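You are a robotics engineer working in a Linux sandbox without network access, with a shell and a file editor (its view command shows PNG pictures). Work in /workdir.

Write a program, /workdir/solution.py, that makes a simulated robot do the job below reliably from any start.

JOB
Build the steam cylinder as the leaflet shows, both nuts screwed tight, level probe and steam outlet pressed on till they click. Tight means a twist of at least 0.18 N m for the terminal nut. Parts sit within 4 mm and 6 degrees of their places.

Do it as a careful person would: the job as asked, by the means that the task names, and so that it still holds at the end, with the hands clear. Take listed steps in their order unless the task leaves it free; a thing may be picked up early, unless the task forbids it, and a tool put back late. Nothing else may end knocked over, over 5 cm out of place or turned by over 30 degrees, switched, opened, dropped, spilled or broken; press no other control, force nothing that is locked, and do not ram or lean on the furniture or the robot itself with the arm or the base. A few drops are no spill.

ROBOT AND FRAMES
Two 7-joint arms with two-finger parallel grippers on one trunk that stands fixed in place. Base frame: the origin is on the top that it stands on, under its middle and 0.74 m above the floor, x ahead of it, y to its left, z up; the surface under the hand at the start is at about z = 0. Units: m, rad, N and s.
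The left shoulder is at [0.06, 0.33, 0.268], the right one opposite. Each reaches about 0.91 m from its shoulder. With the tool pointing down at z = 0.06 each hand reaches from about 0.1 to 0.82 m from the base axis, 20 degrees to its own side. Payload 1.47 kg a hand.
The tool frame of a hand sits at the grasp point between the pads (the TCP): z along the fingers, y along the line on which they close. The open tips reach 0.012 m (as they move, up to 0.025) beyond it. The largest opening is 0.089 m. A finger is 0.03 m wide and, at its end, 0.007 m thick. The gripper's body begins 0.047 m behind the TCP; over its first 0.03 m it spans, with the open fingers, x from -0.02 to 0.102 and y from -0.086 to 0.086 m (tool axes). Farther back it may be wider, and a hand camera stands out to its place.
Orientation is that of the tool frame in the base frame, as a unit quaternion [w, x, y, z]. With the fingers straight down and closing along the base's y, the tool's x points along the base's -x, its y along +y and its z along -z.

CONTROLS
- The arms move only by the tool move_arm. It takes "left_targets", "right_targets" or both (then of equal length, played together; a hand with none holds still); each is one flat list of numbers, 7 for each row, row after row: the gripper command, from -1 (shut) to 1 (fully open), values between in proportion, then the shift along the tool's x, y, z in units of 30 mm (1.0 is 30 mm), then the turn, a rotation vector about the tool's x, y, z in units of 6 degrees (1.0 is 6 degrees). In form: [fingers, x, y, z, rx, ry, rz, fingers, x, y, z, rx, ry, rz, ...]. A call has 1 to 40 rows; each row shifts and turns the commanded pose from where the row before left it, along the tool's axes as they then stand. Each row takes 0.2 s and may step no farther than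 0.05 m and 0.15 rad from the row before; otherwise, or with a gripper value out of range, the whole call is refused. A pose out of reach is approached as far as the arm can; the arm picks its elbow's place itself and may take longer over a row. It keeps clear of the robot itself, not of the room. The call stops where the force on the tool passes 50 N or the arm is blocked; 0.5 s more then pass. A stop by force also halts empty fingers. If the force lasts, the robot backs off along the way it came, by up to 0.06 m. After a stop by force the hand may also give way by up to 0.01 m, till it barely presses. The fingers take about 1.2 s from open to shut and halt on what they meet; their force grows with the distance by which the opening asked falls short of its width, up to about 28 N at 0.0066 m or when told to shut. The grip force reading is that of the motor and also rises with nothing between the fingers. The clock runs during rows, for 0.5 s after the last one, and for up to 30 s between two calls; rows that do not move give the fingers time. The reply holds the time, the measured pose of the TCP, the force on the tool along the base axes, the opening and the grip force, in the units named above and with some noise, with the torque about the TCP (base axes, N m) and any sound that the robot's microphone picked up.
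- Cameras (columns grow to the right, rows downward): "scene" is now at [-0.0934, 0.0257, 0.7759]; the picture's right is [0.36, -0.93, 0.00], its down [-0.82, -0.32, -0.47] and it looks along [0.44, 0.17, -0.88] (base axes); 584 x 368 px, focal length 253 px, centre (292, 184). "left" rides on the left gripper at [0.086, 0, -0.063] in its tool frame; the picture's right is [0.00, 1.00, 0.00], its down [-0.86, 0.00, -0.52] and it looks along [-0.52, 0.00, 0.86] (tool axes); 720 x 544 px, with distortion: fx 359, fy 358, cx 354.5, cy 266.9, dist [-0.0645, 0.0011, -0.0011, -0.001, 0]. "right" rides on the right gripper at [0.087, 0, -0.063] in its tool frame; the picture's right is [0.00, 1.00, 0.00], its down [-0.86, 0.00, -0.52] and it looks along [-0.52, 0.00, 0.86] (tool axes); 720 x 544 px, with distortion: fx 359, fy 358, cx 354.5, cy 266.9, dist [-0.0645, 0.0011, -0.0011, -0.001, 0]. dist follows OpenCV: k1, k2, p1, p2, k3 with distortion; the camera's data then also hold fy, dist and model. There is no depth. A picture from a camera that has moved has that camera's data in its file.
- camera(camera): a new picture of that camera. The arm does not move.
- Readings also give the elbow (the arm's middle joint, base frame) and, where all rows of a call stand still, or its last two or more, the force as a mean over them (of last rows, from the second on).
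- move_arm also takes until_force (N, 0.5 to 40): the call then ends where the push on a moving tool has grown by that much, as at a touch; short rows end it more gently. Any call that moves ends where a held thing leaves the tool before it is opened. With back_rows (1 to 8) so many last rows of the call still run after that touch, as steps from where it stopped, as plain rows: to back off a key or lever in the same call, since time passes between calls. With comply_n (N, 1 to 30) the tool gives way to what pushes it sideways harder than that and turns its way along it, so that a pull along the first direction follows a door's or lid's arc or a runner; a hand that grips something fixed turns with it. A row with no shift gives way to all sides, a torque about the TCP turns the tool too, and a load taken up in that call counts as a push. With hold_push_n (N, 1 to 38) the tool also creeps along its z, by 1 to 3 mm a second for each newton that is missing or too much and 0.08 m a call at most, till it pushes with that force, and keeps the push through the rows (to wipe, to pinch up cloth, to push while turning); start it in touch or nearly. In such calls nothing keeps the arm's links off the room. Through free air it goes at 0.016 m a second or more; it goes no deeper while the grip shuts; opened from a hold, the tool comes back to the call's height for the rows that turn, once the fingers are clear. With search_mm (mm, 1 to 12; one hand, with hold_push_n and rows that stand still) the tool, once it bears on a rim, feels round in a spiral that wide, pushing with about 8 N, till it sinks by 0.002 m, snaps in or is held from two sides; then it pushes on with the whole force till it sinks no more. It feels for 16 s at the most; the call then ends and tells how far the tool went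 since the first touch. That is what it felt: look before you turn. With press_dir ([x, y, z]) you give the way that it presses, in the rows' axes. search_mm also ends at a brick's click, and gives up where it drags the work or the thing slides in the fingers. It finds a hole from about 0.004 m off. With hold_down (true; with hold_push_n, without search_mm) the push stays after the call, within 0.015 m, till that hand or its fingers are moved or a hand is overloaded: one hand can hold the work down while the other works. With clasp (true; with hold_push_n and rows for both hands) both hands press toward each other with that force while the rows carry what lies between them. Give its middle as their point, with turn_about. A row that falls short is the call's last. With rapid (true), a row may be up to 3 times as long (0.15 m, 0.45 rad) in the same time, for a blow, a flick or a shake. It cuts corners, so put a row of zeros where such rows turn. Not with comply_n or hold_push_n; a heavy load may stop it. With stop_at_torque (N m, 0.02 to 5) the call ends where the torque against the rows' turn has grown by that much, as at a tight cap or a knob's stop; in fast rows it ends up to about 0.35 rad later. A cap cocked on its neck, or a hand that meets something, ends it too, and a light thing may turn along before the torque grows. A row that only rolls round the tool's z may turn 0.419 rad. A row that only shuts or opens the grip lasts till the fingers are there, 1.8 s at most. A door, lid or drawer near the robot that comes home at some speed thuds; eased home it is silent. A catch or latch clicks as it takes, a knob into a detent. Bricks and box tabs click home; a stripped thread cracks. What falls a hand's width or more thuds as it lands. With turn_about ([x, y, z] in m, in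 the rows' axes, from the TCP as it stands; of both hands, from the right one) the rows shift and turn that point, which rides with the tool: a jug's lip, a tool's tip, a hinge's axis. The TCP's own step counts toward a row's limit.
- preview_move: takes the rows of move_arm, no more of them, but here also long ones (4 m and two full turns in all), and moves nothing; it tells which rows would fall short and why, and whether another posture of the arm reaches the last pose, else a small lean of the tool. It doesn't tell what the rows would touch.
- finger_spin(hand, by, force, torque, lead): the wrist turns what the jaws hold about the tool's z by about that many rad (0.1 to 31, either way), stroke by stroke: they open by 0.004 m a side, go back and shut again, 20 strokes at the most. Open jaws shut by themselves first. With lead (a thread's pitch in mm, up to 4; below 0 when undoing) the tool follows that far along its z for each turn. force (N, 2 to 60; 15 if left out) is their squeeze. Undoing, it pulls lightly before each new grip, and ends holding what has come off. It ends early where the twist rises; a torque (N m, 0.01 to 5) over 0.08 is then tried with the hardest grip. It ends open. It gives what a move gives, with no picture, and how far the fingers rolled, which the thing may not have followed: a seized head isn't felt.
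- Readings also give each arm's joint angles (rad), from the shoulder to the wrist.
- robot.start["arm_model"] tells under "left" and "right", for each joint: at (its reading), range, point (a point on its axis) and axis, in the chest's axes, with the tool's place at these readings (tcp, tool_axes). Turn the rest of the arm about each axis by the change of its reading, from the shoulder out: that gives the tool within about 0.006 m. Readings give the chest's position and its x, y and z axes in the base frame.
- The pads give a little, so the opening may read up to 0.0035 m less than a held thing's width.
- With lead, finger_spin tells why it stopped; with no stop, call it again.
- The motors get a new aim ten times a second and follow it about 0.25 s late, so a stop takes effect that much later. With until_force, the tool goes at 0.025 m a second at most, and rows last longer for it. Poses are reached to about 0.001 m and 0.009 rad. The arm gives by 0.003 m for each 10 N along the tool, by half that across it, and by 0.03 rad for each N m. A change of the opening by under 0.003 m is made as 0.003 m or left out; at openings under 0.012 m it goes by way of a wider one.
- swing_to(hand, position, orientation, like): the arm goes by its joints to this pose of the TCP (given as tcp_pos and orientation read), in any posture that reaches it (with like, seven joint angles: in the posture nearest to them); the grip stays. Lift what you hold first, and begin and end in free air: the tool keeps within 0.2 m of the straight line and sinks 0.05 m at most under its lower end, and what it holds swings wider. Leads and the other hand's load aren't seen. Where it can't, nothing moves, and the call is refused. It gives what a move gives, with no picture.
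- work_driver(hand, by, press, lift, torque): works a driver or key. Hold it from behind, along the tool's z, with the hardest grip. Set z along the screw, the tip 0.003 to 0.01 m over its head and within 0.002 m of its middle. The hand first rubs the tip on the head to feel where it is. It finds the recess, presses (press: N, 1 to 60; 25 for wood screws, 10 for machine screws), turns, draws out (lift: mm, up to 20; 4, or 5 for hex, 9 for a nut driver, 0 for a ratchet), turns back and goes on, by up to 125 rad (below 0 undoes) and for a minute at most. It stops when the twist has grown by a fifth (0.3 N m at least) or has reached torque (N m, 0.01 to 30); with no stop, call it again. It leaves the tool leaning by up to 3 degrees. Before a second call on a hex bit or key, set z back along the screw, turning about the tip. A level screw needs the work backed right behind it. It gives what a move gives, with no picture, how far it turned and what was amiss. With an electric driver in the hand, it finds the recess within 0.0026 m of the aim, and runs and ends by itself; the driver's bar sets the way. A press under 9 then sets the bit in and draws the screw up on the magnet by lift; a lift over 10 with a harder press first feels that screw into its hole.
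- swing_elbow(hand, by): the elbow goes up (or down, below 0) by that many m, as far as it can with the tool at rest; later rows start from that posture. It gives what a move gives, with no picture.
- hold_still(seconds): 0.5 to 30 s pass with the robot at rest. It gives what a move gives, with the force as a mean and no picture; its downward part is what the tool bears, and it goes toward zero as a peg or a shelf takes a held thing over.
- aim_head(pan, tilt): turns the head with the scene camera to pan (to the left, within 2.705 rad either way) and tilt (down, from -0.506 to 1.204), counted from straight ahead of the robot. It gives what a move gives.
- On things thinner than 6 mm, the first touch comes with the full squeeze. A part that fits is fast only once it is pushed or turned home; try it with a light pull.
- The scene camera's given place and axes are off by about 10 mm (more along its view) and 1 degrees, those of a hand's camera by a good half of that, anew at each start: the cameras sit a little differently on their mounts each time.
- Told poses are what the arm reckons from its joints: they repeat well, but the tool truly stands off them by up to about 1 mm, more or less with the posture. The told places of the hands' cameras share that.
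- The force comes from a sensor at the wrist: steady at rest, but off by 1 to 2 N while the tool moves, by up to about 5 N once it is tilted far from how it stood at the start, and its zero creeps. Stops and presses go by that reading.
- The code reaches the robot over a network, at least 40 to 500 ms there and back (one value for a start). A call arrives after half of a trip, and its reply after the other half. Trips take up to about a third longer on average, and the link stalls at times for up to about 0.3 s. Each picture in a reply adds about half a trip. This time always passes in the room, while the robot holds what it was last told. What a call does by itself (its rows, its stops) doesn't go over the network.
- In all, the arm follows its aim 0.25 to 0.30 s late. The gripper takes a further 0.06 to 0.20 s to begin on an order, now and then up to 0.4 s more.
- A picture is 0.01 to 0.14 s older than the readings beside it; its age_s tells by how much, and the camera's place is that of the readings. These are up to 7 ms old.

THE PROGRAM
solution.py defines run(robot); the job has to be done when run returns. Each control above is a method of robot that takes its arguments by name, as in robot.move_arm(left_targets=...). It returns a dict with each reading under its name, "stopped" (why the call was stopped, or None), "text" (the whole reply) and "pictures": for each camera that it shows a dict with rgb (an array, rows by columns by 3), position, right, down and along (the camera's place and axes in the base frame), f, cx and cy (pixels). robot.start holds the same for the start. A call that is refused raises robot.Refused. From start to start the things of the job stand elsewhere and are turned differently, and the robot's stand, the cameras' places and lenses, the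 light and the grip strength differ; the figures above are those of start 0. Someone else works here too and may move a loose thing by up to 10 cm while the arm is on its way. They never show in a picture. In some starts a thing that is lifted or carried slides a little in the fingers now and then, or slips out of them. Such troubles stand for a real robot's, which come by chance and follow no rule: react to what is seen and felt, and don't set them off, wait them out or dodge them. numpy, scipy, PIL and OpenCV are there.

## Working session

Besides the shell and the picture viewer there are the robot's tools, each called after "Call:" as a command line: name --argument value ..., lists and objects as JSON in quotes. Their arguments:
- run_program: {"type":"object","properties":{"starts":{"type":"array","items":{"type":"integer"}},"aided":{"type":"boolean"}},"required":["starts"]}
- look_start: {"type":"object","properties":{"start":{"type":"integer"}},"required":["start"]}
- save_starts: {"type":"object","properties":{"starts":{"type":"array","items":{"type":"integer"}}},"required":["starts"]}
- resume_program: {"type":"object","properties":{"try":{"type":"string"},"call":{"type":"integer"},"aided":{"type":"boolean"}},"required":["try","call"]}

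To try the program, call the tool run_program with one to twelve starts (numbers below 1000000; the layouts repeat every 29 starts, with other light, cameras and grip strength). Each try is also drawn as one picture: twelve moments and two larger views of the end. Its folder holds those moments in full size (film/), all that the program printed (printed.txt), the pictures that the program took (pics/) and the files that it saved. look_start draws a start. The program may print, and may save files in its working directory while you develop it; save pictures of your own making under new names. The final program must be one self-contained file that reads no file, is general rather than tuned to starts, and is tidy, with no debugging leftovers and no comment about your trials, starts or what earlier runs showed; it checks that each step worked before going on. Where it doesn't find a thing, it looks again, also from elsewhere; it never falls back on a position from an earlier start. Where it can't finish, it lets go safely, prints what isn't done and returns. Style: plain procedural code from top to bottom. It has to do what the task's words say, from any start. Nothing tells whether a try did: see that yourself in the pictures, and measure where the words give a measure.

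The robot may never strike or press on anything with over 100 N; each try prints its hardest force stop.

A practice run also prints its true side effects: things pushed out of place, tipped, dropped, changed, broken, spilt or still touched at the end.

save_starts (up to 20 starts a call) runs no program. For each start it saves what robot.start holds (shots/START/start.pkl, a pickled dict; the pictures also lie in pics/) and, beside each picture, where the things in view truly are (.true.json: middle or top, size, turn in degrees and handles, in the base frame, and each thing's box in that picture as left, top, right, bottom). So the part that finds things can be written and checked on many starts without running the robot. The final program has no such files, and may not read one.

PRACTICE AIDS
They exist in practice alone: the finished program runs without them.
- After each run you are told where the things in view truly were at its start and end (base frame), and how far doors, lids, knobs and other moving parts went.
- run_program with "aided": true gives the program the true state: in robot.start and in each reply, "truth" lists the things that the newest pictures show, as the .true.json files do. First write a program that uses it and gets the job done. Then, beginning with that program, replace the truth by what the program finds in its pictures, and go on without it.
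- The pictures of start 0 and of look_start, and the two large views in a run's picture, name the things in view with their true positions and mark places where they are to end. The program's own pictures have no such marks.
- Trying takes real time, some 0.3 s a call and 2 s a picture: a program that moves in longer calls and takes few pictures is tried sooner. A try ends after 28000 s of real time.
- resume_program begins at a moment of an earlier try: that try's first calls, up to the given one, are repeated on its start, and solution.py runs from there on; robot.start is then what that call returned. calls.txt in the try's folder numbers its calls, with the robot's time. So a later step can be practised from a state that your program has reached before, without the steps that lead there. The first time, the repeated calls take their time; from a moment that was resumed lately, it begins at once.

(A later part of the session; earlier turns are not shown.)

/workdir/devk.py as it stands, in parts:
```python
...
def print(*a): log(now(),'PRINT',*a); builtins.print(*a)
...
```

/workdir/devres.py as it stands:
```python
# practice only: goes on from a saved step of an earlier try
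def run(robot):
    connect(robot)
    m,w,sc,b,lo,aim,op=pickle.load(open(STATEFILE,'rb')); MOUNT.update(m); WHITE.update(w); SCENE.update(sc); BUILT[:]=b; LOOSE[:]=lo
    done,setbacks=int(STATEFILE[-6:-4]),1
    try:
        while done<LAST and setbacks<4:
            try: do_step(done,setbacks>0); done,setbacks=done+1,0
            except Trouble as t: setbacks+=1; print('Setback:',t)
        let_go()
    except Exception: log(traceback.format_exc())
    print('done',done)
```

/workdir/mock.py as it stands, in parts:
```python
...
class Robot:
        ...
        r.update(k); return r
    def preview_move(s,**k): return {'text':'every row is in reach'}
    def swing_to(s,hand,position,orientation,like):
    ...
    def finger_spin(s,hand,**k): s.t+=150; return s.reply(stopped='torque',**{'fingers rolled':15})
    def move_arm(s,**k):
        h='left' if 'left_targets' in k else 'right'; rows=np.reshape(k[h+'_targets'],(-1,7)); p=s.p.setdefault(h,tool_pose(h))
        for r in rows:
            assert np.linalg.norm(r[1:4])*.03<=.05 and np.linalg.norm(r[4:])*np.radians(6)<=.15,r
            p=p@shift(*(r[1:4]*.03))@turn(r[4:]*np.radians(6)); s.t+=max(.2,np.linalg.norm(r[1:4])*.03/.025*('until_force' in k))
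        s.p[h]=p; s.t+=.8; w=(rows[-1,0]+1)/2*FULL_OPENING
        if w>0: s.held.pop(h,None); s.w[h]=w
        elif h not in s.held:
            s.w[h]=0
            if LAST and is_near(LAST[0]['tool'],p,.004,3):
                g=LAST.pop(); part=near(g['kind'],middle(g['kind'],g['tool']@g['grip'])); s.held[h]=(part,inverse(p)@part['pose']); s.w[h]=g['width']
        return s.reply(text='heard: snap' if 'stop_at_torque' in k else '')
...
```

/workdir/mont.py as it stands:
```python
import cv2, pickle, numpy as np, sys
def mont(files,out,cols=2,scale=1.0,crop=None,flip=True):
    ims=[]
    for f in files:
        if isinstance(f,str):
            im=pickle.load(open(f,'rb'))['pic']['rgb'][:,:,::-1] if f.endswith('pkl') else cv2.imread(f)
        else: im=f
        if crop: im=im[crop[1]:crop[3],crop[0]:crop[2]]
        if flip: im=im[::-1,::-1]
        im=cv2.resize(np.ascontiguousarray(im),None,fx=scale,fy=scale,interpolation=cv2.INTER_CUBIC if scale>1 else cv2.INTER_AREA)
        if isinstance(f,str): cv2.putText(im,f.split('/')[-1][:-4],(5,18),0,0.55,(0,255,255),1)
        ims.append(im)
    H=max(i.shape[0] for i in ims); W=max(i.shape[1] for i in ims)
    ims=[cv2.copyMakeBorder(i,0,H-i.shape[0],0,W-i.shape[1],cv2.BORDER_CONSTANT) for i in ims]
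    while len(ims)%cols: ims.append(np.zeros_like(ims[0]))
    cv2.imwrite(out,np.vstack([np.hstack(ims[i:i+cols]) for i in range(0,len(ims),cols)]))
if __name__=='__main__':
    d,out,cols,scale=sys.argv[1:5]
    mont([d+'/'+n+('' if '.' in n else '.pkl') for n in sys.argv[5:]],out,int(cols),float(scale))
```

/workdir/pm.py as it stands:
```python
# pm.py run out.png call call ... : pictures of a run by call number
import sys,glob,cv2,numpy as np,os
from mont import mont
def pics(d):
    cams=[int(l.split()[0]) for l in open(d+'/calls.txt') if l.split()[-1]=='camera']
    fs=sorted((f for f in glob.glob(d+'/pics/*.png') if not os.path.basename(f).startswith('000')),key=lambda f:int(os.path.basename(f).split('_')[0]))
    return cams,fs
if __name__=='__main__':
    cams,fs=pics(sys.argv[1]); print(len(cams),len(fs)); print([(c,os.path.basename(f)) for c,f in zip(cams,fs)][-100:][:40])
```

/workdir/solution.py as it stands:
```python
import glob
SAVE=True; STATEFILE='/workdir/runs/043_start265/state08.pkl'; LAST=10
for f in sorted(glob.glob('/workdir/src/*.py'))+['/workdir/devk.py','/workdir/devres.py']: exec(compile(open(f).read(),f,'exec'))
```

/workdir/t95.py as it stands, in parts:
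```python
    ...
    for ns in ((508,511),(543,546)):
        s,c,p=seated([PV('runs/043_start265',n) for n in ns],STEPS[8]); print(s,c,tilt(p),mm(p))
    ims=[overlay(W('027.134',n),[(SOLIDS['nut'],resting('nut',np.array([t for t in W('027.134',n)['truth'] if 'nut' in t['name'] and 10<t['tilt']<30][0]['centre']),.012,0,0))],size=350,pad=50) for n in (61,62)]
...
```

```bash
cd /workdir; cut -c1-210 runs/045_start265/log.txt | grep -v review | head -60; grep -c . runs/045_start265/calls.log; grep -i "force on the tool pass\|50 N\|blocked" runs/045_start265/calls.log | cut -c1-300
```

```text
 966.0    1 #0 STEP 8 nut
 975.6    2 #7   seated v1,2 0.44 dz 13.8 nut [355.3, 283.5, 173.9] t177.5 h180 ERR [0.3, 1.5, -0.1] true t180 y-30
1006.8   10 #22   identify v7,8 0.53 nut [211.9, 109.5, 19.4] t0.0 h-0 ERR [-0.1, 1.5, 0.4] true t0 y-131
1006.8   10 #22 stock 3 of 3 o[193, -52] t101 p[278, -94] t90 n[212, 110] t0
1006.8   18 #22   grasp left y-110 l0 [355.3, 283.5, 194.2] w 0.0256 open 0.0396 pad [0.0, 0.0, 22.3]
1029.3   18 #29   follow v9 0.41 d [-0.5, -0.3, 0.0] nut [354.8, 283.2, 173.9] t177.5 h180 ERR [-0.2, 1.2, -0.1] true t180 y-30
1034.1   18 #31   lay down at [403.9, 372.8, 26.0] t180
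1046.8   18 #37   grip v10 0.37 d [-0.1, -0.8, -2.6] [0.0, -0.0, -0.0] w 0.0256 nut [403.8, 373.5, 51.2] t179.8 h-0 ERR [0.8, 0.5, 1.2] true t178 y-100 PRIOR  [0.5, -0.4, -0.7] 
1072.7   19 #49   identify v11,12 0.58 nut [403.1, 372.7, 18.3] t180.0 h180 ERR [0.1, 0.7, -0.7] true t180 y-101
1072.7   23 #49   grasp left y-255 l-68 [399.3, 386.5, 37.6] w 0.0256 open 0.0396 pad [-11.0, 0.0, 19.8]
1083.7   23 #53   follow v13 0.43 d [-0.8, 0.8, 0.0] nut [402.3, 373.5, 19.0] t180.0 h180 ERR [-0.7, 1.5, 0.0] true t180 y-101
1088.4   23 #55   lay down at [405.3, 443.9, 24.8] t90
1096.9   23 #59   grip v14 0.39 d [0.5, -0.1, 1.3] [0.4, 0.0, 0.9] w 0.026 nut [404.4, 450.8, 56.2] t89.8 h99 ERR [-0.6, 0.8, 0.2] true t90 y-171 PRIOR  [-0.5, 0.1, 2.0] 
1114.1   24 #68   identify v15,16 0.43 nut [404.6, 450.5, 25.8] t90.0 h101 ERR [-0.4, 1.5, 0.8] true t90 y-169
1114.1   25 #68   grasp left y-259 l-68 [401.3, 467.6, 39.6] w 0.0256 open 0.0396 pad [-8.0, 0.0, 19.8]
1124.1   25 #72   follow v17 0.49 d [-0.1, -0.0, 0.0] nut [404.5, 450.5, 24.8] t90.0 h101 ERR [-0.5, 1.5, -0.2] true t90 y-169
1128.8   25 #74   lay down at [403.7, 452.8, 12.0] t0
1138.0   26 #79   grip v18 0.58 d [0.3, -0.2, 0.8] [0.2, 0.0, -0.1] w 0.0256 nut [403.7, 453.3, 54.0] t0.5 h135 ERR [-0.3, 1.3, 1.0] true t1 y155 PRIOR  [0.4, 0.4, 2.2] 
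1153.5   26 #88   identify v19,20 0.49 nut [403.9, 453.0, 19.1] t0.0 h-0 ERR [-0.1, 1.0, 0.1] true t0 y153
1153.5   26 #88   grasp left y-166 l0 [403.9, 453.0, 40.8] w 0.0256 open 0.0396 pad [0.0, 0.0, 19.8]
1158.6   26 #91   follow v21 0.48 d [-0.1, -0.2, -0.0] nut [403.8, 452.8, 19.0] t0.0 h-0 ERR [-0.2, 0.8, 0.0] true t0 y153
1173.4   27 #99   grip v22 0.51 d [-0.0, -0.8, -1.6] [-0.1, 0.0, -0.1] w 0.0252 nut [354.7, 282.7, 214.3] t0.1 h164 ERR [-0.3, 0.7, 1.3] true t0 y122 PRIOR  [-0.6, -0.0, 0.2] 
1179.4   27 #104   sink True dz -0.1 F [-1.7, 0.4, 3.9]
1190.4   27 #111   seated v23,24 0.50 dz 6.5 nut [354.7, 281.4, 180.5] t2.6 h-1 ERR [-0.3, 0.4, 0.5] true t0 y121
1190.4   27 #111   grasp left y-114 l0 [354.9, 281.2, 199.3] w None open 0.0396 pad 
1198.8   27 #115   follow v25 0.45 d [-0.5, 0.6, 0.0] nut [354.4, 281.8, 180.5] t0.0 h0 ERR [-0.6, 0.8, 0.5] true t0 y121
    1255.8   27 #117 finge l  p [354.1, 281.5, 196.5] y-254 l1 q [50, -40, -36, 151, -25, 67, -42] F [-0.1, 0.1, 0.2] w 0.0389 stops so far: 1, the hardest at 50 N | fingers rolled: 14.992 | strokes: 6
    1314.0   27 #119 finge l  p [354.0, 281.9, 194.5] y-254 l0 q [36, -36, -24, 152, -16, 62, -50] F [0.1, -0.1, 0.0] w 0.0389 stops so far: 1, the hardest at 50 N | fingers rolled: 14.992 | strokes: 6
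    1347.3   28 #121 finge l  p [354.5, 281.1, 193.4] y40 l-0 q [49, -40, -36, 151, -24, 65, -109] F [0.1, -0.1, 0.0] w 0.0384 stops so far: 1, the hardest at 50 N | fingers rolled: 7.33 | strokes: 4 | stopped:
1361.0   28 #129   seated v26,27 0.50 dz 2.0 nut [354.0, 280.4, 176.0] t1.7 h-0 ERR [-0.0, 0.4, 2.0] true t0 y116
1361.0   28 #129 STEP 9 nut
1372.2   29 #135   identify v28,29 0.50 nut [211.9, 109.7, 19.6] t0.0 h-0 ERR [-0.1, 1.7, 0.6] true t0 y-131
1372.2   29 #135   grasp right y-116 l0 [211.9, 109.7, 40.8] w 0.0256 open 0.0396 pad [0.0, 0.0, 19.8]
1379.3   29 #139   follow v30 0.41 d [0.1, -0.9, 0.0] nut [211.9, 108.8, 19.0] t0.0 h-0 ERR [-0.1, 0.8, 0.0] true t0 y-131
1396.2   29 #147   grip v31 0.45 d [-0.0, -0.2, -1.8] [-0.0, 0.0, 0.0] w 0.0252 nut [355.1, 180.7, 214.9] t0.0 h-126 ERR [0.1, 1.7, 0.9] true t0 y-141 PRIOR  [0.1, 1.4, -0.3] 
1401.5   29 #151   sink True dz 0.3 F [1.2, 0.7, 1.7]
1415.5   30 #159   seated v32,33 0.53 dz 6.6 nut [355.1, 181.2, 180.6] t1.5 h1 ERR [0.1, 0.2, 0.6] true t0 y-141
1415.5   30 #159   grasp left y-132 l0 [355.3, 181.1, 199.4] w None open 0.0396 pad 
1420.2   30 #163   follow v34 0.51 d [-0.2, 0.6, 0.0] nut [355.1, 181.7, 180.6] t0.0 h0 ERR [0.1, 0.7, 0.6] true t0 y-141
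    1477.0   30 #165 finge l  p [354.9, 181.3, 196.5] y88 l0 q [59, -29, -29, 146, -16, 61, -51] F [0.2, 0.0, 0.1] w 0.0384 stops so far: 1, the hardest at 50 N | fingers rolled: 14.992 | strokes: 6
    1535.0   30 #167 finge l  p [355.2, 180.7, 192.8] y88 l0 q [58, -28, -29, 146, -16, 60, -52] F [0.0, -0.2, 0.3] w 0.0389 stops so far: 1, the hardest at 50 N | fingers rolled: 14.992 | strokes: 6
    1568.5   30 #169 finge l  p [354.6, 180.7, 193.3] y21 l-0 q [70, -33, -40, 146, -23, 62, -112] F [0.0, 0.0, 0.3] w 0.0384 stops so far: 1, the hardest at 50 N | fingers rolled: 7.33 | strokes: 4 | stopped: 
1582.0   31 #177   seated v35,36 0.55 dz 2.2 nut [355.2, 181.3, 176.2] t2.0 h1 ERR [0.2, 0.3, 2.2] true t0 y-143
1582.0   31 #177 PRINT done 10
177
 966.9    1 #1 move_ l  p [354.7, 281.9, 285.4] y-114 l0 q [8, -36, 1, 139, 1, 77, 74] F [-0.3, 0.5, -0.2] w 0.038 stops so far: 1, the hardest at 50 N
 967.9    1 #2 swing r  p [300.2, -519.4, 330.4] y-180 l-0 q [-38, -34, 0, 131, 0, 83, -38] F [1.3, -0.2, -0.1] w 0.0888 stops so far: 1, the hardest at 50 N
 970.4    1 #3 move_ l  p [354.7, 281.7, 310.7] y-180 l-0 q [24, -36, -10, 135, -6, 81, 16] F [0.0, 0.3, -0.2] w 0.038 stops so far: 1, the hardest at 50 N
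 972.0    1 #4 move_ l  p [354.6, 281.7, 310.5] y-180 l-0 q [24, -36, -10, 135, -6, 81, 16] F [-0.3, 0.5, -0.1] w 0.0888 stops so far: 1, the hardest at 50 N
 975.6    1 #6 move_ l  p [354.7, 282.0, 311.0] y90 l-0 q [47, -41, -27, 134, -17, 84, -62] F [-0.2, 0.0, -0.2] w 0.0888 stops so far: 1, the hardest at 50 N
 978.9    2 #8 swing l  p [359.9, 259.7, 310.4] y0 l-20 q [11, -16, -1, 118, 3, 98, -170] F [-0.2, 0.2, -0.2] w 0.0888 stops so far: 1, the hardest at 50 N
 980.3    2 #10 swing l  p [359.8, 119.1, 310.3] y-0 l-20 q [27, -7, 1, 110, 10, 95, -152] F [-0.1, 0.5, -0.2] w 0.0888 stops so far: 1, the hardest at 50 N
 983.5    2 #12 swing l  p [299.6, 550.4, 330.4] y-180 l-0 q [-43, -30, 1, 128, 0, 82, -43] F [-0.3, 0.5, -0.2] w 0.0888 stops so far: 1, the hardest at 50 N
 986.8    2 #13 swing r  p [359.9, -219.0, 310.2] y0 l-20 q [14, -14, 2, 117, 6, 97, -165] F [0.8, -0.1, -0.2] w 0.0888 stops so far: 1, the hardest at 50 N
 987.6    2 #14 move_ r  p [359.9, -219.3, 310.3] y0 l-20 q [14, -14, 2, 117, 6, 97, -165] F [1.0, 0.0, 0.2] w 0.0888 stops so far: 1, the hardest at 50 N
 989.9    2 #16 swing r  p [360.0, -40.4, 309.8] y-0 l-20 q [30, 1, 6, 102, 12, 94, -144] F [0.4, 0.0, 0.2] w 0.0888 stops so far: 1, the hardest at 50 N
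1000.7    9 #18 swing r  p [211.8, 108.7, 284.8] y-90 l0 q [65, -3, 6, 111, 0, 72, -19] F [1.3, 0.0, 0.0] w 0.0888 stops so far: 1, the hardest at 50 N
1003.2   10 #19 move_ r  p [211.9, 109.1, 142.0] y-90 l0 q [64, 5, 7, 126, -1, 49, -18] F [1.2, 0.2, 0.0] w 0.0888 stops so far: 1, the hardest at 50 N
1006.8   10 #21 move_ r  p [211.9, 109.2, 141.2] y-180 l0 q [66, 5, 5, 126, 0, 49, 71] F [1.4, 0.4, -0.3] w 0.0888 stops so far: 1, the hardest at 50 N
1017.7   18 #23 move_ r  p [212.1, 109.0, 284.7] y-180 l0 q [65, -3, 6, 111, 1, 72, 70] F [1.6, 0.3, -0.1] w 0.0888 stops so far: 1, the hardest at 50 N
1021.5   18 #24 swing r  p [300.9, -519.7, 330.2] y-180 l0 q [-40, -34, 1, 130, 1, 83, -39] F [1.6, 0.1, -0.1] w 0.0888 stops so far: 1, the hardest at 50 N
1024.7   18 #25 swing l  p [354.9, 282.8, 285.4] y-110 l-0 q [10, -36, 0, 139, 0, 76, 79] F [0.0, 0.4, 0.0] w 0.0888 stops so far: 1, the hardest at 50 N
1025.6   18 #26 move_ l  p [355.1, 283.1, 269.3] y-110 l-0 q [9, -36, 0, 142, 0, 74, 79] F [-0.3, 0.5, -0.1] w 0.0888 stops so far: 1, the hardest at 50 N
1027.5   18 #27 move_ l  p [355.0, 283.1, 269.2] y-110 l-0 q [9, -36, 0, 142, 0, 74, 79] F [-0.1, 0.0, -0.2] w 0.0393 stops so far: 1, the hardest at 50 N
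1029.3   18 #28 move_ l {'until_force': 8} p [355.2, 283.3, 239.2] y-110 l-0 q [9, -35, 0, 146, 0, 69, 79] F [0.0, 0.2, -0.1] w 0.0393 stops so far: 1, the hardest at 50 N
1032.7   18 #30 move_ l {'until_force': 4} p [355.4, 283.4, 193.5] y-110 l-0 q [9, -32, 0, 152, 0, 60, 79] F [-0.1, 0.3, -0.2] w 0.0393 stops so far: 1, the hardest at 50 N
1034.1   18 #31 move_ l  p [355.3, 283.4, 193.6] y-110 l-0 q [9, -32, 0, 152, 0, 60, 79] F [-0.2, 0.2, -0.1] w 0.0256 stops so far: 1, the hardest at 50 N
1037.7   18 #32 move_ l {'until_force': 15} p [354.9, 283.7, 268.9] y-110 l-0 q [8, -36, 1, 142, 0, 74, 79] F [-0.1, 0.0, -0.6] w 0.0256 stops so far: 1, the hardest at 50 N
1038.7   18 #33 move_ l  p [355.3, 283.7, 287.6] y-110 l-0 q [8, -36, 1, 139, 0, 77, 79] F [-0.2, 0.2, -0.8] w 0.0256 stops so far: 1, the hardest at 50 N
1041.2   18 #34 swing l  p [405.3, 372.6, 287.1] y-180 l2 q [-6, -23, 0, 130, -1, 76, -7] F [-0.4, 0.1, -0.5] w 0.0256 stops so far: 1, the hardest at 50 N
1042.9   18 #35 move_ l  p [403.8, 372.5, 143.8] y-180 l2 q [-6, -15, -1, 147, -1, 50, -6] F [-0.1, 0.5, -0.9] w 0.0256 stops so far: 1, the hardest at 50 N
1046.8   18 #36 move_ l {'until_force': 8} p [404.7, 372.6, 69.0] y-180 l2 q [-6, -4, -1, 151, -1, 35, -6] F [-0.2, 0.0, -0.2] w 0.0256 stops so far: 1, the hardest at 50 N
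1048.6   18 #38 move_ l {'until_force': 8} p [405.0, 371.5, 51.2] y-180 l2 q [-6, -1, -1, 152, -1, 32, -6] F [0.0, 0.3, -0.4] w 0.0256 stops so far: 1, the hardest at 50 N
1050.7   18 #39 move_ l {'until_force': 3} p [405.1, 371.7, 38.8] y-180 l2 q [-6, 1, -1, 152, -1, 29, -6] F [0.3, 0.4, 0.3] w 0.0256 stops so far: 1, the hardest at 50 N
1052.0   18 #40 move_ l  p [404.7, 371.6, 37.7] y-180 l2 q [-6, 1, -1, 152, -1, 29, -6] F [-0.1, 0.1, 0.2] w 0.0328 stops so far: 1, the hardest at 50 N
1059.2   18 #41 move_ l {'until_force': 15} p [405.2, 372.1, 203.3] y-180 l2 q [-6, -20, -1, 141, -1, 62, -6] F [-0.1, 0.2, -0.4] w 0.0328 stops so far: 1, the hardest at 50 N
1061.4   19 #42 move_ l  p [403.9, 372.6, 136.0] y-135 l0 q [-12, -16, 5, 150, 2, 46, 36] F [0.0, 0.3, -0.3] w 0.0328 stops so far: 1, the hardest at 50 N
1063.0   19 #43 move_ l  p [404.2, 372.9, 136.7] y-135 l0 q [-12, -16, 5, 150, 2, 46, 36] F [0.1, 0.4, -0.2] w 0.0888 stops so far: 1, the hardest at 50 N
1065.2   19 #45 move_ l  p [404.0, 372.9, 285.0] y-135 l-0 q [-12, -26, 4, 132, 2, 73, 36] F [-0.1, 0.4, -0.2] w 0.0888 stops so far: 1, the hardest at 50 N
1068.6   19 #46 swing l  p [404.0, 373.0, 285.1] y-270 l-0 q [-6, -26, -1, 132, 0, 74, -97] F [0.2, 0.3, 0.1] w 0.0888 stops so far: 1, the hardest at 50 N
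1070.2   19 #47 move_ l  p [404.4, 372.8, 182.6] y90 l-0 q [-5, -21, -2, 145, -1, 55, -97] F [0.1, 0.1, 0.0] w 0.0888 stops so far: 1, the hardest at 50 N
1072.7   19 #48 move_ l {'until_force': 8} p [404.4, 372.6, 137.7] y90 l-0 q [-5, -16, -2, 150, -1, 47, -96] F [0.3, 0.4, -0.2] w 0.0888 stops so far: 1, the hardest at 50 N
1079.2   23 #50 move_ l {'until_force': 15} p [403.7, 372.3, 182.3] y-270 l-0 q [-5, -21, -2, 146, -1, 55, -96] F [0.2, 0.3, -0.3] w 0.0888 stops so far: 1, the hardest at 50 N
1082.1   23 #51 move_ l  p [399.3, 387.0, 83.5] y-254 l-68 q [-14, 23, -30, 136, 63, 89, -164] F [-0.1, 0.1, -0.1] w 0.0888 stops so far: 1, the hardest at 50 N
1083.7   23 #52 move_ l  p [399.3, 386.9, 83.5] y-254 l-68 q [-14, 23, -30, 136, 63, 89, -164] F [-0.2, 0.0, 0.0] w 0.0399 stops so far: 1, the hardest at 50 N
1087.0   23 #54 move_ l {'until_force': 4} p [398.8, 387.3, 36.8] y-254 l-68 q [-16, 32, -27, 133, 66, 88, -170] F [-0.1, 0.5, -0.2] w 0.0399 stops so far: 1, the hardest at 50 N
1088.4   23 #55 move_ l  p [398.7, 386.9, 36.9] y-254 l-68 q [-16, 32, -27, 133, 66, 88, -169] F [-0.1, 0.2, 0.3] w 0.026 stops so far: 1, the hardest at 50 N
1090.3   23 #56 move_ l {'until_force': 15} p [398.7, 387.1, 66.6] y-254 l-68 q [-16, 26, -28, 135, 63, 88, -165] F [-0.2, 0.1, -0.5] w 0.026 stops so far: 1, the hardest at 50 N
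1093.8   23 #57 move_ l  p [408.2, 432.3, 132.3] y-260 l22 q [-4, -10, -1, 146, -30, 50, -65] F [0.2, 0.1, -0.3] w 0.026 stops so far: 1, the hardest at 50 N
1096.9   23 #58 move_ l {'until_force': 8} p [407.6, 432.4, 71.8] y-260 l22 q [-5, -1, -2, 148, -36, 40, -58] F [0.0, 0.2, -0.4] w 0.026 stops so far: 1, the hardest at 50 N
1098.5   23 #60 move_ l {'until_force': 8} p [408.2, 431.9, 58.5] y-259 l22 q [-5, 1, -2, 148, -37, 38, -55] F [-0.2, 0.0, -0.2] w 0.026 stops so far: 1, the hardest at 50 N
1100.9   23 #61 move_ l {'until_force': 3} p [408.3, 432.0, 42.0] y-259 l22 q [-6, 5, -2, 148, -40, 36, -53] F [-0.3, 0.3, -0.3] w 0.026 stops so far: 1, the hardest at 50 N
1102.1   23 #62 move_ l  p [408.3, 432.0, 42.0] y-259 l22 q [-6, 5, -2, 148, -40, 36, -53] F [-0.1, 0.2, 0.1] w 0.0328 stops so far: 1, the hardest at 50 N
1105.8   23 #63 move_ l {'until_force': 15} p [408.4, 432.0, 116.5] y-259 l22 q [-4, -8, -1, 147, -31, 48, -63] F [-0.1, 0.1, -0.2] w 0.0328 stops so far: 1, the hardest at 50 N
1109.0   23 #64 move_ l  p [404.9, 453.1, 144.9] y-180 l-0 q [-12, -13, -8, 145, -2, 48, -17] F [0.0, 0.2, -0.2] w 0.0328 stops so far: 1, the hardest at 50 N
1110.6   23 #65 move_ l  p [404.9, 453.1, 144.8] y-180 l0 q [-12, -13, -8, 145, -2, 48, -18] F [0.0, 0.1, -0.1] w 0.0888 stops so far: 1, the hardest at 50 N
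1114.1   24 #67 move_ l  p [404.8, 453.0, 144.4] y-90 l0 q [-22, -13, 2, 146, 1, 47, 70] F [-0.1, 0.1, 0.0] w 0.0888 stops so far: 1, the hardest at 50 N
1121.2   25 #69 move_ l  p [401.8, 467.6, 98.7] y-259 l-68 q [64, -65, -110, 125, -3, 69, -114] F [-0.4, 0.2, 0.0] w 0.0888 stops so far: 1, the hardest at 50 N
1122.8   25 #70 move_ l  p [402.0, 467.7, 98.9] y-259 l-68 q [64, -65, -110, 124, -3, 69, -114] F [-0.1, 0.2, 0.1] w 0.0393 stops so far: 1, the hardest at 50 N
1124.1   25 #71 move_ l {'until_force': 8} p [402.0, 467.4, 84.2] y-259 l-68 q [65, -66, -112, 124, -4, 68, -115] F [-0.2, 0.2, -0.1] w 0.0393 stops so far: 1, the hardest at 50 N
1127.4   25 #73 move_ l {'until_force': 4} p [402.2, 467.5, 38.6] y-259 l-68 q [69, -70, -117, 122, -7, 66, -118] F [-0.5, 0.0, 0.0] w 0.0393 stops so far: 1, the hardest at 50 N
1128.8   25 #74 move_ l  p [402.3, 467.5, 38.6] y-259 l-68 q [69, -70, -117, 122, -7, 66, -118] F [-0.5, 0.1, -0.1] w 0.0256 stops so far: 1, the hardest at 50 N
1130.7   25 #75 move_ l {'until_force': 15} p [402.1, 467.3, 69.1] y-259 l-68 q [66, -67, -114, 123, -5, 68, -116] F [-0.3, 0.2, -0.6] w 0.0256 stops so far: 1, the hardest at 50 N
1133.2   25 #76 move_ l  p [401.7, 468.1, 286.4] y-259 l-68 q [53, -56, -86, 120, 10, 83, -102] F [-0.3, 0.4, -0.8] w 0.0256 stops so far: 1, the hardest at 50 N
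1135.7   25 #77 swing l  p [414.8, 442.6, 288.9] y-225 l22 q [-5, -10, -1, 118, -17, 87, -48] F [-0.1, 0.1, -0.7] w 0.0256 stops so far: 1, the hardest at 50 N
1138.0   25 #78 move_ l  p [414.0, 442.6, 72.3] y-225 l22 q [-6, 6, -3, 137, -22, 52, -37] F [0.0, 0.0, -0.7] w 0.0256 stops so far: 1, the hardest at 50 N
1139.5   26 #80 move_ l {'until_force': 8} p [414.5, 442.4, 58.2] y-225 l22 q [-6, 9, -3, 137, -23, 50, -37] F [-0.1, 0.1, -0.5] w 0.0256 stops so far: 1, the hardest at 50 N
1141.9   26 #81 move_ l {'until_force': 3} p [414.2, 442.7, 41.4] y-225 l22 q [-6, 11, -3, 137, -24, 47, -36] F [-0.1, -0.1, -0.5] w 0.0256 stops so far: 1, the hardest at 50 N
1143.5   26 #82 move_ l  p [414.2, 442.6, 41.4] y-225 l22 q [-6, 11, -3, 137, -24, 47, -36] F [0.1, 0.0, 0.0] w 0.0328 stops so far: 1, the hardest at 50 N
1146.0   26 #83 move_ l {'until_force': 15} p [414.0, 442.6, 86.7] y-225 l22 q [-6, 5, -3, 136, -21, 54, -39] F [-0.5, 0.2, -0.2] w 0.0328 stops so far: 1, the hardest at 50 N
1148.3   26 #84 move_ l  p [403.9, 453.4, 140.7] y-180 l-0 q [-12, -13, -8, 146, -3, 47, -18] F [-0.1, 0.2, -0.3] w 0.0328 stops so far: 1, the hardest at 50 N
1149.9   26 #85 move_ l  p [403.9, 453.1, 140.3] y-180 l0 q [-12, -13, -8, 146, -3, 47, -18] F [0.0, 0.1, -0.3] w 0.0884 stops so far: 1, the hardest at 50 N
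1153.5   26 #87 move_ l  p [403.9, 453.3, 140.8] y-90 l0 q [-21, -13, 1, 146, 1, 47, 70] F [-0.3, 0.1, -0.2] w 0.0888 stops so far: 1, the hardest at 50 N
1156.9   26 #89 move_ l  p [403.2, 452.9, 85.2] y-166 l-0 q [-14, -5, -5, 149, -1, 36, -5] F [0.1, 0.7, -0.3] w 0.0888 stops so far: 1, the hardest at 50 N
1158.6   26 #90 move_ l  p [403.6, 453.5, 85.9] y-166 l0 q [-14, -5, -5, 149, -1, 36, -5] F [-0.1, 0.3, -0.2] w 0.0393 stops so far: 1, the hardest at 50 N
1161.8   26 #92 move_ l {'until_force': 4} p [403.9, 453.3, 40.4] y-166 l0 q [-14, 3, -5, 151, 1, 27, -6] F [-0.2, 0.3, -0.1] w 0.0393 stops so far: 1, the hardest at 50 N
1163.3   26 #93 move_ l  p [403.8, 453.2, 40.4] y-166 l0 q [-14, 3, -5, 151, 1, 27, -6] F [-0.2, -0.1, 0.2] w 0.0252 stops so far: 1, the hardest at 50 N
1165.1   26 #94 move_ l {'until_force': 15} p [403.4, 453.1, 70.0] y-166 l0 q [-14, -3, -6, 150, -1, 33, -5] F [0.0, 0.3, -0.6] w 0.0252 stops so far: 1, the hardest at 50 N
1168.3   27 #95 move_ l  p [403.6, 453.2, 287.9] y-166 l0 q [-14, -22, -5, 129, -2, 73, -4] F [0.0, 0.3, -0.6] w 0.0252 stops so far: 1, the hardest at 50 N
1169.8   27 #96 swing l  p [354.3, 281.6, 287.5] y-196 l0 q [9, -36, 0, 139, 0, 77, -6] F [-0.3, 0.2, -0.7] w 0.0252 stops so far: 1, the hardest at 50 N
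1170.7   27 #97 move_ l  p [354.6, 282.0, 264.4] y-196 l0 q [9, -36, 0, 142, 0, 73, -6] F [-0.3, 0.2, -0.3] w 0.0252 stops so far: 1, the hardest at 50 N
1173.4   27 #98 move_ l {'until_force': 8} p [354.5, 281.9, 234.6] y-196 l0 q [9, -35, 0, 147, 0, 68, -6] F [-0.2, 0.4, -0.7] w 0.0252 stops so far: 1, the hardest at 50 N
1175.1   27 #100 move_ l {'until_force': 4} p [354.9, 281.2, 216.7] y-196 l0 q [9, -34, 0, 149, 0, 65, -7] F [-0.2, 0.2, -0.7] w 0.0252 stops so far: 1, the hardest at 50 N
1176.0   27 #101 move_ l  p [355.3, 280.2, 216.7] y-196 l0 q [9, -34, 0, 149, 0, 65, -7] F [-0.1, 0.2, -0.7] w 0.0252 stops so far: 1, the hardest at 50 N
1176.8   27 #102 move_ l  p [355.1, 281.4, 216.5] y-196 l0 q [9, -34, 0, 149, 0, 65, -7] F [0.1, 0.1, -0.7] w 0.0252 stops so far: 1, the hardest at 50 N
1177.6   27 #103 move_ l  p [355.1, 281.3, 216.5] y-196 l0 q [9, -34, 0, 149, 0, 65, -7] F [-0.3, 0.0, -0.6] w 0.0252 stops so far: 1, the hardest at 50 N
1179.4   27 #104 move_ l {'until_force': 7} p [354.5, 280.9, 201.1] y-196 l0 q [9, -33, 0, 151, 0, 62, -7] F [-1.7, 0.4, 3.9] w 0.0252 stops so far: 1, the hardest at 50 N
1180.8   27 #105 move_ l  p [354.4, 280.9, 201.0] y-196 l0 q [9, -33, 0, 151, 0, 62, -7] F [-0.1, 0.4, 0.1] w 0.0323 stops so far: 1, the hardest at 50 N
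1183.9   27 #106 move_ l {'until_force': 15} p [354.5, 280.8, 259.8] y-196 l0 q [9, -35, 0, 143, 0, 72, -7] F [-0.3, 0.3, -0.2] w 0.0323 stops so far: 1, the hardest at 50 N
1185.2   27 #107 move_ l  p [355.2, 281.2, 310.1] y-180 l-0 q [5, -36, 3, 135, 2, 80, 8] F [-0.3, 0.1, 0.1] w 0.0323 stops so far: 1, the hardest at 50 N
1186.9   27 #108 move_ l  p [355.3, 281.1, 310.2] y-180 l-0 q [5, -36, 3, 135, 2, 80, 8] F [-0.2, 0.2, -0.2] w 0.0888 stops so far: 1, the hardest at 50 N
1190.4   27 #110 move_ l  p [355.1, 281.6, 309.8] y-270 l-0 q [27, -37, -13, 135, -8, 81, -72] F [-0.1, 0.1, -0.1] w 0.0888 stops so far: 1, the hardest at 50 N
1195.7   27 #112 move_ l  p [355.4, 281.5, 259.0] y-114 l0 q [-10, -37, 16, 143, 10, 73, 65] F [-0.1, 0.2, 0.0] w 0.0888 stops so far: 1, the hardest at 50 N
1197.3   27 #113 move_ l  p [355.4, 281.4, 259.6] y-114 l0 q [-10, -37, 16, 143, 10, 73, 65] F [-0.1, 0.3, 0.0] w 0.0399 stops so far: 1, the hardest at 50 N
1198.8   27 #114 move_ l {'until_force': 8} p [355.2, 281.4, 244.4] y-114 l0 q [-10, -36, 16, 145, 10, 71, 65] F [-0.2, 0.3, -0.1] w 0.0399 stops so far: 1, the hardest at 50 N
1202.1   27 #116 move_ l {'until_force': 4} p [354.1, 281.7, 198.2] y-114 l0 q [-10, -34, 17, 151, 11, 62, 65] F [-0.1, 0.1, -0.1] w 0.0399 stops so far: 1, the hardest at 50 N
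1255.8   27 #117 finge l  p [354.1, 281.5, 196.5] y-254 l1 q [50, -40, -36, 151, -25, 67, -42] F [-0.1, 0.1, 0.2] w 0.0389 stops so far: 1, the hardest at 50 N | fingers rolled: 14.992 | strokes: 6
1260.2   27 #118 move_ l  p [354.6, 281.7, 196.7] y-114 l0 q [19, -33, -9, 152, -5, 61, 80] F [-0.2, 0.2, -0.2] w 0.0389 stops so far: 1, the hardest at 50 N
1314.0   27 #119 finge l  p [354.0, 281.9, 194.5] y-254 l0 q [36, -36, -24, 152, -16, 62, -50] F [0.1, -0.1, 0.0] w 0.0389 stops so far: 1, the hardest at 50 N | fingers rolled: 14.992 | strokes: 6
1318.5   27 #120 move_ l  p [354.2, 281.9, 194.5] y-114 l0 q [6, -33, 3, 152, 2, 61, 73] F [0.0, 0.1, -0.2] w 0.0389 stops so far: 1, the hardest at 50 N
1347.3   28 #121 finge l  p [354.5, 281.1, 193.4] y40 l-0 q [49, -40, -36, 151, -24, 65, -109] F [0.1, -0.1, 0.0] w 0.0384 stops so far: 1, the hardest at 50 N | fingers rolled: 7.33 | strokes: 4 | stopped: the twist at the wrist rose to the torque asked for
1348.1   28 #122 move_ l  p [354.4, 281.1, 193.4] y40 l-0 q [49, -40, -36, 151, -24, 65, -109] F [0.3, -0.1, -0.1] w 0.0384 stops so far: 1, the hardest at 50 N
1351.7   28 #123 move_ l {'until_force': 15} p [354.1, 280.8, 268.3] y40 l-0 q [49, -43, -30, 141, -20, 78, -110] F [-0.1, -0.1, -0.2] w 0.0384 stops so far: 1, the hardest at 50 N
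1352.7   28 #124 move_ l  p [354.0, 281.1, 285.3] y40 l0 q [49, -43, -29, 138, -20, 81, -110] F [-0.1, 0.0, -0.1] w 0.0384 stops so far: 1, the hardest at 50 N
1355.9   28 #125 swing l  p [354.3, 281.1, 310.7] y-180 l0 q [9, -36, 0, 135, 0, 81, 10] F [-0.1, -0.1, -0.1] w 0.0384 stops so far: 1, the hardest at 50 N
1357.5   28 #126 move_ l  p [354.4, 281.1, 310.7] y-180 l0 q [9, -36, 0, 135, 0, 81, 10] F [-0.2, 0.1, 0.1] w 0.0884 stops so far: 1, the hardest at 50 N
1361.0   28 #128 move_ l  p [354.6, 281.3, 309.7] y90 l0 q [31, -37, -15, 135, -10, 82, -70] F [0.0, 0.0, 0.1] w 0.0884 stops so far: 1, the hardest at 50 N
1363.7   28 #130 swing l  p [299.6, 550.2, 330.0] y-180 l-0 q [-44, -30, 1, 128, 1, 82, -43] F [-0.1, 0.1, -0.1] w 0.0884 stops so far: 1, the hardest at 50 N
1366.8   28 #131 swing r  p [212.0, 110.2, 285.2] y-90 l-0 q [67, -3, 4, 110, 0, 72, -19] F [1.7, 0.7, -0.1] w 0.0888 stops so far: 1, the hardest at 50 N
1368.6   28 #132 move_ r  p [211.9, 110.0, 140.5] y-90 l-0 q [66, 6, 5, 126, -1, 49, -18] F [1.6, 0.4, -0.8] w 0.0888 stops so far: 1, the hardest at 50 N
1372.2   28 #134 move_ r  p [212.8, 109.8, 140.7] y-180 l0 q [68, 6, 3, 125, 0, 49, 71] F [1.9, 0.7, -0.1] w 0.0888 stops so far: 1, the hardest at 50 N
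1375.3   29 #136 move_ r  p [212.5, 109.4, 131.1] y-116 l-0 q [63, 6, 8, 126, -1, 47, 8] F [1.2, 0.3, -0.3] w 0.0888 stops so far: 1, the hardest at 50 N
1376.8   29 #137 move_ r  p [212.4, 109.5, 131.1] y-116 l-0 q [63, 6, 8, 126, -1, 47, 8] F [1.4, 0.4, -0.3] w 0.0397 stops so far: 1, the hardest at 50 N
1379.3   29 #138 move_ r {'until_force': 8} p [212.6, 109.6, 86.2] y-116 l0 q [69, 11, 1, 128, -1, 40, 7] F [1.3, 0.7, 0.2] w 0.0397 stops so far: 1, the hardest at 50 N
1382.6   29 #140 move_ r {'until_force': 4} p [212.1, 109.1, 40.1] y-116 l0 q [69, 17, 2, 130, -1, 33, 8] F [1.6, 0.6, 0.0] w 0.0397 stops so far: 1, the hardest at 50 N
1384.1   29 #141 move_ r  p [212.1, 109.0, 40.2] y-116 l0 q [69, 17, 2, 130, -1, 33, 8] F [1.7, 0.5, 0.0] w 0.0252 stops so far: 1, the hardest at 50 N
1388.3   29 #142 move_ r {'until_force': 15} p [211.9, 108.3, 130.5] y-116 l-0 q [68, 6, 3, 127, -1, 47, 7] F [1.4, 0.6, -0.7] w 0.0252 stops so far: 1, the hardest at 50 N
1390.3   29 #143 move_ r  p [212.0, 108.2, 288.7] y-116 l-0 q [67, -3, 4, 110, 0, 73, 7] F [1.2, 1.0, -0.8] w 0.0252 stops so far: 1, the hardest at 50 N
1392.6   29 #144 swing r  p [354.5, 180.9, 288.7] y-126 l-0 q [60, 23, 1, 77, 0, 80, 7] F [1.2, 0.7, -0.9] w 0.0252 stops so far: 1, the hardest at 50 N
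1394.3   29 #145 move_ r  p [355.0, 180.4, 265.3] y-126 l-0 q [59, 23, 1, 81, 0, 76, 7] F [1.7, 1.0, -0.9] w 0.0252 stops so far: 1, the hardest at 50 N
1396.2   29 #146 move_ r {'until_force': 8} p [355.3, 180.6, 234.9] y-126 l-0 q [59, 23, 1, 85, 0, 72, 7] F [1.4, 0.7, -0.6] w 0.0252 stops so far: 1, the hardest at 50 N
1398.0   29 #148 move_ r {'until_force': 4} p [355.2, 181.3, 216.5] y-126 l-0 q [59, 24, 1, 87, -1, 69, 6] F [1.5, 0.7, -0.9] w 0.0252 stops so far: 1, the hardest at 50 N
1398.8   29 #149 move_ r  p [355.2, 181.3, 216.9] y-126 l-0 q [59, 24, 1, 87, -1, 69, 6] F [1.6, 0.7, -0.8] w 0.0252 stops so far: 1, the hardest at 50 N
1399.6   29 #150 move_ r  p [355.3, 181.3, 216.8] y-126 l-0 q [59, 24, 1, 87, -1, 69, 6] F [1.5, 0.6, -0.7] w 0.0252 stops so far: 1, the hardest at 50 N
1401.5   29 #151 move_ r {'until_force': 7} p [355.6, 181.9, 201.1] y-126 l-0 q [59, 25, 1, 89, -1, 67, 6] F [1.2, 0.7, 1.7] w 0.0252 stops so far: 1, the hardest at 50 N
1402.7   29 #152 move_ r  p [355.8, 181.3, 199.5] y-126 l-0 q [59, 25, 1, 89, -1, 66, 6] F [1.7, 0.3, -0.4] w 0.0323 stops so far: 1, the hardest at 50 N
1405.7   29 #153 move_ r {'until_force': 15} p [355.9, 181.1, 259.6] y-126 l-0 q [59, 23, 2, 81, -1, 76, 6] F [1.7, 0.7, -0.5] w 0.0323 stops so far: 1, the hardest at 50 N
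1406.7   29 #154 move_ r  p [355.6, 180.8, 284.6] y-126 l0 q [59, 23, 2, 77, -1, 80, 6] F [1.6, 0.7, -0.7] w 0.0323 stops so far: 1, the hardest at 50 N
1409.6   29 #155 swing r  p [299.6, -520.3, 330.0] y-180 l0 q [-40, -34, 1, 131, 1, 83, -39] F [1.8, 0.9, -0.6] w 0.0323 stops so far: 1, the hardest at 50 N
1412.0   29 #156 swing l  p [354.7, 181.1, 310.4] y-225 l-0 q [26, -29, 1, 131, 0, 78, -18] F [0.3, 0.0, -0.3] w 0.0884 stops so far: 1, the hardest at 50 N
1415.5   30 #158 move_ l  p [355.6, 181.7, 310.1] y-135 l-0 q [7, -30, 16, 130, 8, 79, 64] F [0.3, 0.0, 0.1] w 0.0884 stops so far: 1, the hardest at 50 N
1417.1   30 #160 move_ l  p [355.2, 181.4, 259.4] y-132 l0 q [6, -30, 17, 138, 9, 71, 66] F [0.0, -0.1, 0.0] w 0.0884 stops so far: 1, the hardest at 50 N
1418.7   30 #161 move_ l  p [355.0, 181.3, 259.3] y-132 l0 q [6, -30, 17, 138, 9, 71, 66] F [0.1, 0.1, -0.1] w 0.0393 stops so far: 1, the hardest at 50 N
1420.2   30 #162 move_ l {'until_force': 8} p [355.5, 181.2, 244.8] y-132 l0 q [6, -29, 18, 140, 9, 69, 66] F [0.2, 0.0, -0.1] w 0.0393 stops so far: 1, the hardest at 50 N
1423.5   30 #164 move_ l {'until_force': 4} p [355.4, 181.5, 199.1] y-132 l0 q [6, -27, 19, 146, 10, 60, 67] F [0.0, -0.2, 0.0] w 0.0393 stops so far: 1, the hardest at 50 N
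1477.0   30 #165 finge l  p [354.9, 181.3, 196.5] y88 l0 q [59, -29, -29, 146, -16, 61, -51] F [0.2, 0.0, 0.1] w 0.0384 stops so far: 1, the hardest at 50 N | fingers rolled: 14.992 | strokes: 6
1481.4   30 #166 move_ l  p [354.9, 181.2, 195.7] y-131 l0 q [31, -25, -4, 147, -2, 59, 77] F [0.0, 0.1, 0.1] w 0.0384 stops so far: 1, the hardest at 50 N
1535.0   30 #167 finge l  p [355.2, 180.7, 192.8] y88 l0 q [58, -28, -29, 146, -16, 60, -52] F [0.0, -0.2, 0.3] w 0.0389 stops so far: 1, the hardest at 50 N | fingers rolled: 14.992 | strokes: 6
1539.5   30 #168 move_ l  p [354.5, 181.7, 194.8] y-132 l0 q [31, -25, -4, 147, -2, 59, 76] F [-0.2, -0.1, -0.1] w 0.0389 stops so far: 1, the hardest at 50 N
1568.5   30 #169 finge l  p [354.6, 180.7, 193.3] y21 l-0 q [70, -33, -40, 146, -23, 62, -112] F [0.0, 0.0, 0.3] w 0.0384 stops so far: 1, the hardest at 50 N | fingers rolled: 7.33 | strokes: 4 | stopped: the twist at the wrist rose to the torque asked for
1569.3   30 #170 move_ l  p [354.6, 180.7, 193.3] y21 l-0 q [70, -33, -40, 146, -23, 62, -112] F [0.0, -0.1, 0.3] w 0.0384 stops so far: 1, the hardest at 50 N
1572.9   30 #171 move_ l {'until_force': 15} p [354.4, 180.7, 268.0] y21 l-0 q [70, -36, -34, 136, -20, 76, -113] F [0.1, -0.1, 0.4] w 0.0384 stops so far: 1, the hardest at 50 N
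1573.9   30 #172 move_ l  p [354.5, 181.1, 284.9] y21 l-0 q [70, -36, -33, 134, -19, 78, -113] F [0.0, -0.1, 0.1] w 0.0384 stops so far: 1, the hardest at 50 N
1576.6   30 #173 swing l  p [355.2, 181.2, 310.0] y-225 l0 q [26, -29, 0, 131, 0, 78, -18] F [0.1, 0.0, 0.1] w 0.0384 stops so far: 1, the hardest at 50 N
1578.4   30 #174 move_ l  p [355.2, 181.1, 310.2] y-225 l0 q [27, -29, 0, 131, 0, 78, -18] F [0.1, 0.0, 0.2] w 0.0888 stops so far: 1, the hardest at 50 N
1582.0   31 #176 move_ l  p [356.0, 181.2, 309.9] y-135 l0 q [7, -30, 15, 130, 8, 79, 64] F [0.0, 0.2, 0.3] w 0.0888 stops so far: 1, the hardest at 50 N
```

```bash
cd /workdir
printf 'def run(robot):\n    print([l for l in robot.start["text"].splitlines() if "stop" in l])\n' > solution.py; cat allmock.sh; (bash allmock.sh > allmock.out 2>&1 &) 
```

```text
seq 0 28 | xargs -P2 -I{} sh -c 'python3 mock.py {} > /tmp/mock{}.txt 2>&1'
for i in $(seq 0 28); do echo "$(tail -1 /tmp/mock$i.txt) picks $(grep -c ' w[1-9]' /tmp/mock$i.txt) $(grep -h -E 'Setback|Not done|Error' /tmp/mock$i.txt | head -2 | tr '\n' ' ')"; done
```

Call:
resume_program --try "043_start265" --call 473 --aided true

```text
start 265: the program ran to its end; ended at 673 s after 0 calls; force stops 1, the hardest at 50 N; side effects: none; picture: runs/046_start265/film.png
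truly, at the start (base frame, m): tall strainer middle [0.5, -0.022, 0.066], turned -155.0 degrees; electrode middle [0.43, 0.068, 0.092], turned -90.0 degrees; electrode middle [0.43, 0.003, 0.092], turned -90.0 degrees; spacer bar middle [0.225, 0.23, 0.027], turned -90.0 degrees; rim gasket middle [0.27, 0.42, 0.025], turned -90.0 degrees; cylinder lid middle [0.44, 0.42, 0.024], turned -90.0 degrees; sealing washer middle [0.32, 0.07, 0.024], turned -90.0 degrees; sealing washer middle [0.32, 0.01, 0.024], turned -90.0 degrees; terminal nut middle [0.212, 0.108, 0.019], turned -131.0 degrees; terminal nut middle [0.157, 0.004, 0.007], turned -44.0 degrees; level probe middle [0.295, -0.097, 0.02], turned 86.0 degrees; steam outlet middle [0.198, -0.057, 0.027], turned 62.0 degrees; cylinder leaflet middle [0.644, 0.403, 0.133], turned -89.0 degrees; cylinder shell middle [0.355, 0.23, 0.081], turned -90.0 degrees; cylinder kit board middle [0.355, 0.23, 0.024], turned -90.0 degrees; blue work t-shirt middle [0.358, -0.308, 0.048], its own corners (two of the hem, then the upper outer ends) [[0.349, -0.215, 0.009], [0.377, -0.319, 0.006], [0.228, -0.228, 0.016], [0.417, -0.239, 0.005]], the middle of its top edge [0.325, -0.417, 0.009], 12% lying open
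truly, at the end (base frame, m): tall strainer middle [0.354, 0.231, 0.078], turned -131.0 degrees; electrode middle [0.354, 0.181, 0.104], turned -90.0 degrees; rim gasket middle [0.354, 0.23, 0.14], turned -135.0 degrees; cylinder lid middle [0.354, 0.231, 0.154], turned -90.0 degrees; sealing washer middle [0.354, 0.181, 0.165], turned -55.0 degrees; terminal nut middle [0.212, 0.108, 0.019], turned -131.0 degrees; terminal nut middle [0.354, 0.28, 0.174], turned -55.0 degrees; level probe middle [0.295, -0.097, 0.02], turned 86.0 degrees; steam outlet middle [0.198, -0.057, 0.027], turned 61.0 degrees; cylinder shell middle [0.355, 0.231, 0.081], turned -90.0 degrees; cylinder kit board middle [0.355, 0.23, 0.024], turned -90.0 degrees; cylinder leaflet middle [0.644, 0.403, 0.133], turned -89.0 degrees; blue work t-shirt middle [0.358, -0.308, 0.048], its own corners (two of the hem, then the upper outer ends) [[0.349, -0.215, 0.009], [0.377, -0.319, 0.006], [0.228, -0.228, 0.016], [0.417, -0.239, 0.005]], the middle of its top edge [0.325, -0.417, 0.009], 12% lying open; white laundry tote middle [0.335, -0.316, 0.038], turned -180.0 degrees
['stops so far: 1, the hardest at 50 N']
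```

```bash
cd /workdir; python3 - <<'E'
from pm import *
c,f=pics('runs/043_start265')
print([(a,os.path.basename(b)[:-4]) for a,b in zip(c,f) if 380<a<475])
L=open('runs/043_start265/calls.txt').read().split('\n')
print(' | '.join(l.replace(' s ',' ').replace('preview_move','p').replace('move_arm','m') for l in L[425:474]))
E
ls runs/043_start265/film
```

```text
[(381, '424_left'), (384, '427_left'), (388, '431_left'), (391, '434_left'), (396, '439_left'), (408, '452_left'), (419, '463_left'), (422, '466_left'), (428, '473_right'), (431, '476_right'), (442, '487_left'), (454, '500_left'), (462, '508_left'), (465, '511_left'), (472, '518_left')]
426 606.0 m | 427 607.9 m | 428 607.9 camera | 429 608.3 p | 430 611.5 m | 431 611.6 camera | 432 617.0 p | 433 618.8 m | 434 622.1 swing_to | 435 625.4 swing_to | 436 625.6 p | 437 627.6 m | 438 629.2 m | 439 629.3 p | 440 631.1 m | 441 631.2 p | 442 631.2 camera | 443 634.4 m | 444 635.8 m | 445 638.3 m | 446 638.6 p | 447 640.8 m | 448 643.2 swing_to | 449 643.3 p | 450 644.1 m | 451 644.2 p | 452 646.0 m | 453 646.1 p | 454 646.2 camera | 455 647.8 m | 456 649.6 m | 457 651.2 m | 458 654.4 m | 459 654.6 p | 460 655.6 m | 461 657.2 m | 462 657.3 camera | 463 657.6 p | 464 660.8 m | 465 661.0 camera | 466 661.5 p | 467 666.3 m | 468 667.9 m | 469 668.0 p | 470 669.8 m | 471 669.9 p | 472 670.0 camera | 473 673.1 m | 474 726.8 finger_spin
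00_0s.png
01_54s.png
02_150s.png
03_238s.png
04_372s.png
05_727s.png
06_956s.png
07_1372s.png
08_1778s.png
09_2240s.png
10_3222s.png
11_3408s.png
```

Call:
resume_program --try "043_start265" --call 425 --aided true

```text
start 265: the program ran to its end; ended at 604 s after 0 calls; force stops 1, the hardest at 50 N; side effects: none; picture: runs/047_start265/film.png
truly, at the start (base frame, m): tall strainer middle [0.5, -0.022, 0.066], turned -155.0 degrees; electrode middle [0.43, 0.068, 0.092], turned -90.0 degrees; electrode middle [0.43, 0.003, 0.092], turned -90.0 degrees; spacer bar middle [0.225, 0.23, 0.027], turned -90.0 degrees; rim gasket middle [0.27, 0.42, 0.025], turned -90.0 degrees; cylinder lid middle [0.44, 0.42, 0.024], turned -90.0 degrees; sealing washer middle [0.32, 0.07, 0.024], turned -90.0 degrees; sealing washer middle [0.32, 0.01, 0.024], turned -90.0 degrees; terminal nut middle [0.212, 0.108, 0.019], turned -131.0 degrees; terminal nut middle [0.157, 0.004, 0.007], turned -44.0 degrees; level probe middle [0.295, -0.097, 0.02], turned 86.0 degrees; steam outlet middle [0.198, -0.057, 0.027], turned 62.0 degrees; cylinder leaflet middle [0.644, 0.403, 0.133], turned -89.0 degrees; cylinder shell middle [0.355, 0.23, 0.081], turned -90.0 degrees; cylinder kit board middle [0.355, 0.23, 0.024], turned -90.0 degrees; blue work t-shirt middle [0.358, -0.308, 0.048], its own corners (two of the hem, then the upper outer ends) [[0.349, -0.215, 0.009], [0.377, -0.319, 0.006], [0.228, -0.228, 0.016], [0.417, -0.239, 0.005]], the middle of its top edge [0.325, -0.417, 0.009], 12% lying open
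truly, at the end (base frame, m): tall strainer middle [0.354, 0.231, 0.078], turned -131.0 degrees; electrode middle [0.354, 0.181, 0.104], turned -90.0 degrees; rim gasket middle [0.354, 0.23, 0.14], turned -135.0 degrees; cylinder lid middle [0.354, 0.231, 0.154], turned -90.0 degrees; sealing washer middle [0.355, 0.28, 0.165], turned -42.0 degrees; sealing washer middle [0.354, 0.181, 0.165], turned -55.0 degrees; terminal nut middle [0.212, 0.108, 0.019], turned -131.0 degrees; terminal nut middle [0.157, 0.004, 0.007], turned -44.0 degrees; level probe middle [0.295, -0.097, 0.02], turned 86.0 degrees; steam outlet middle [0.198, -0.057, 0.027], turned 61.0 degrees; red lead middle [0.381, 0.7, 0.003]; cylinder shell middle [0.355, 0.231, 0.081], turned -90.0 degrees; yellow lead middle [0.381, 0.748, 0.003]; cylinder kit board middle [0.355, 0.23, 0.024], turned -90.0 degrees; green lead middle [0.381, 0.794, 0.003]; cylinder leaflet middle [0.644, 0.403, 0.133], turned -89.0 degrees
[]
```

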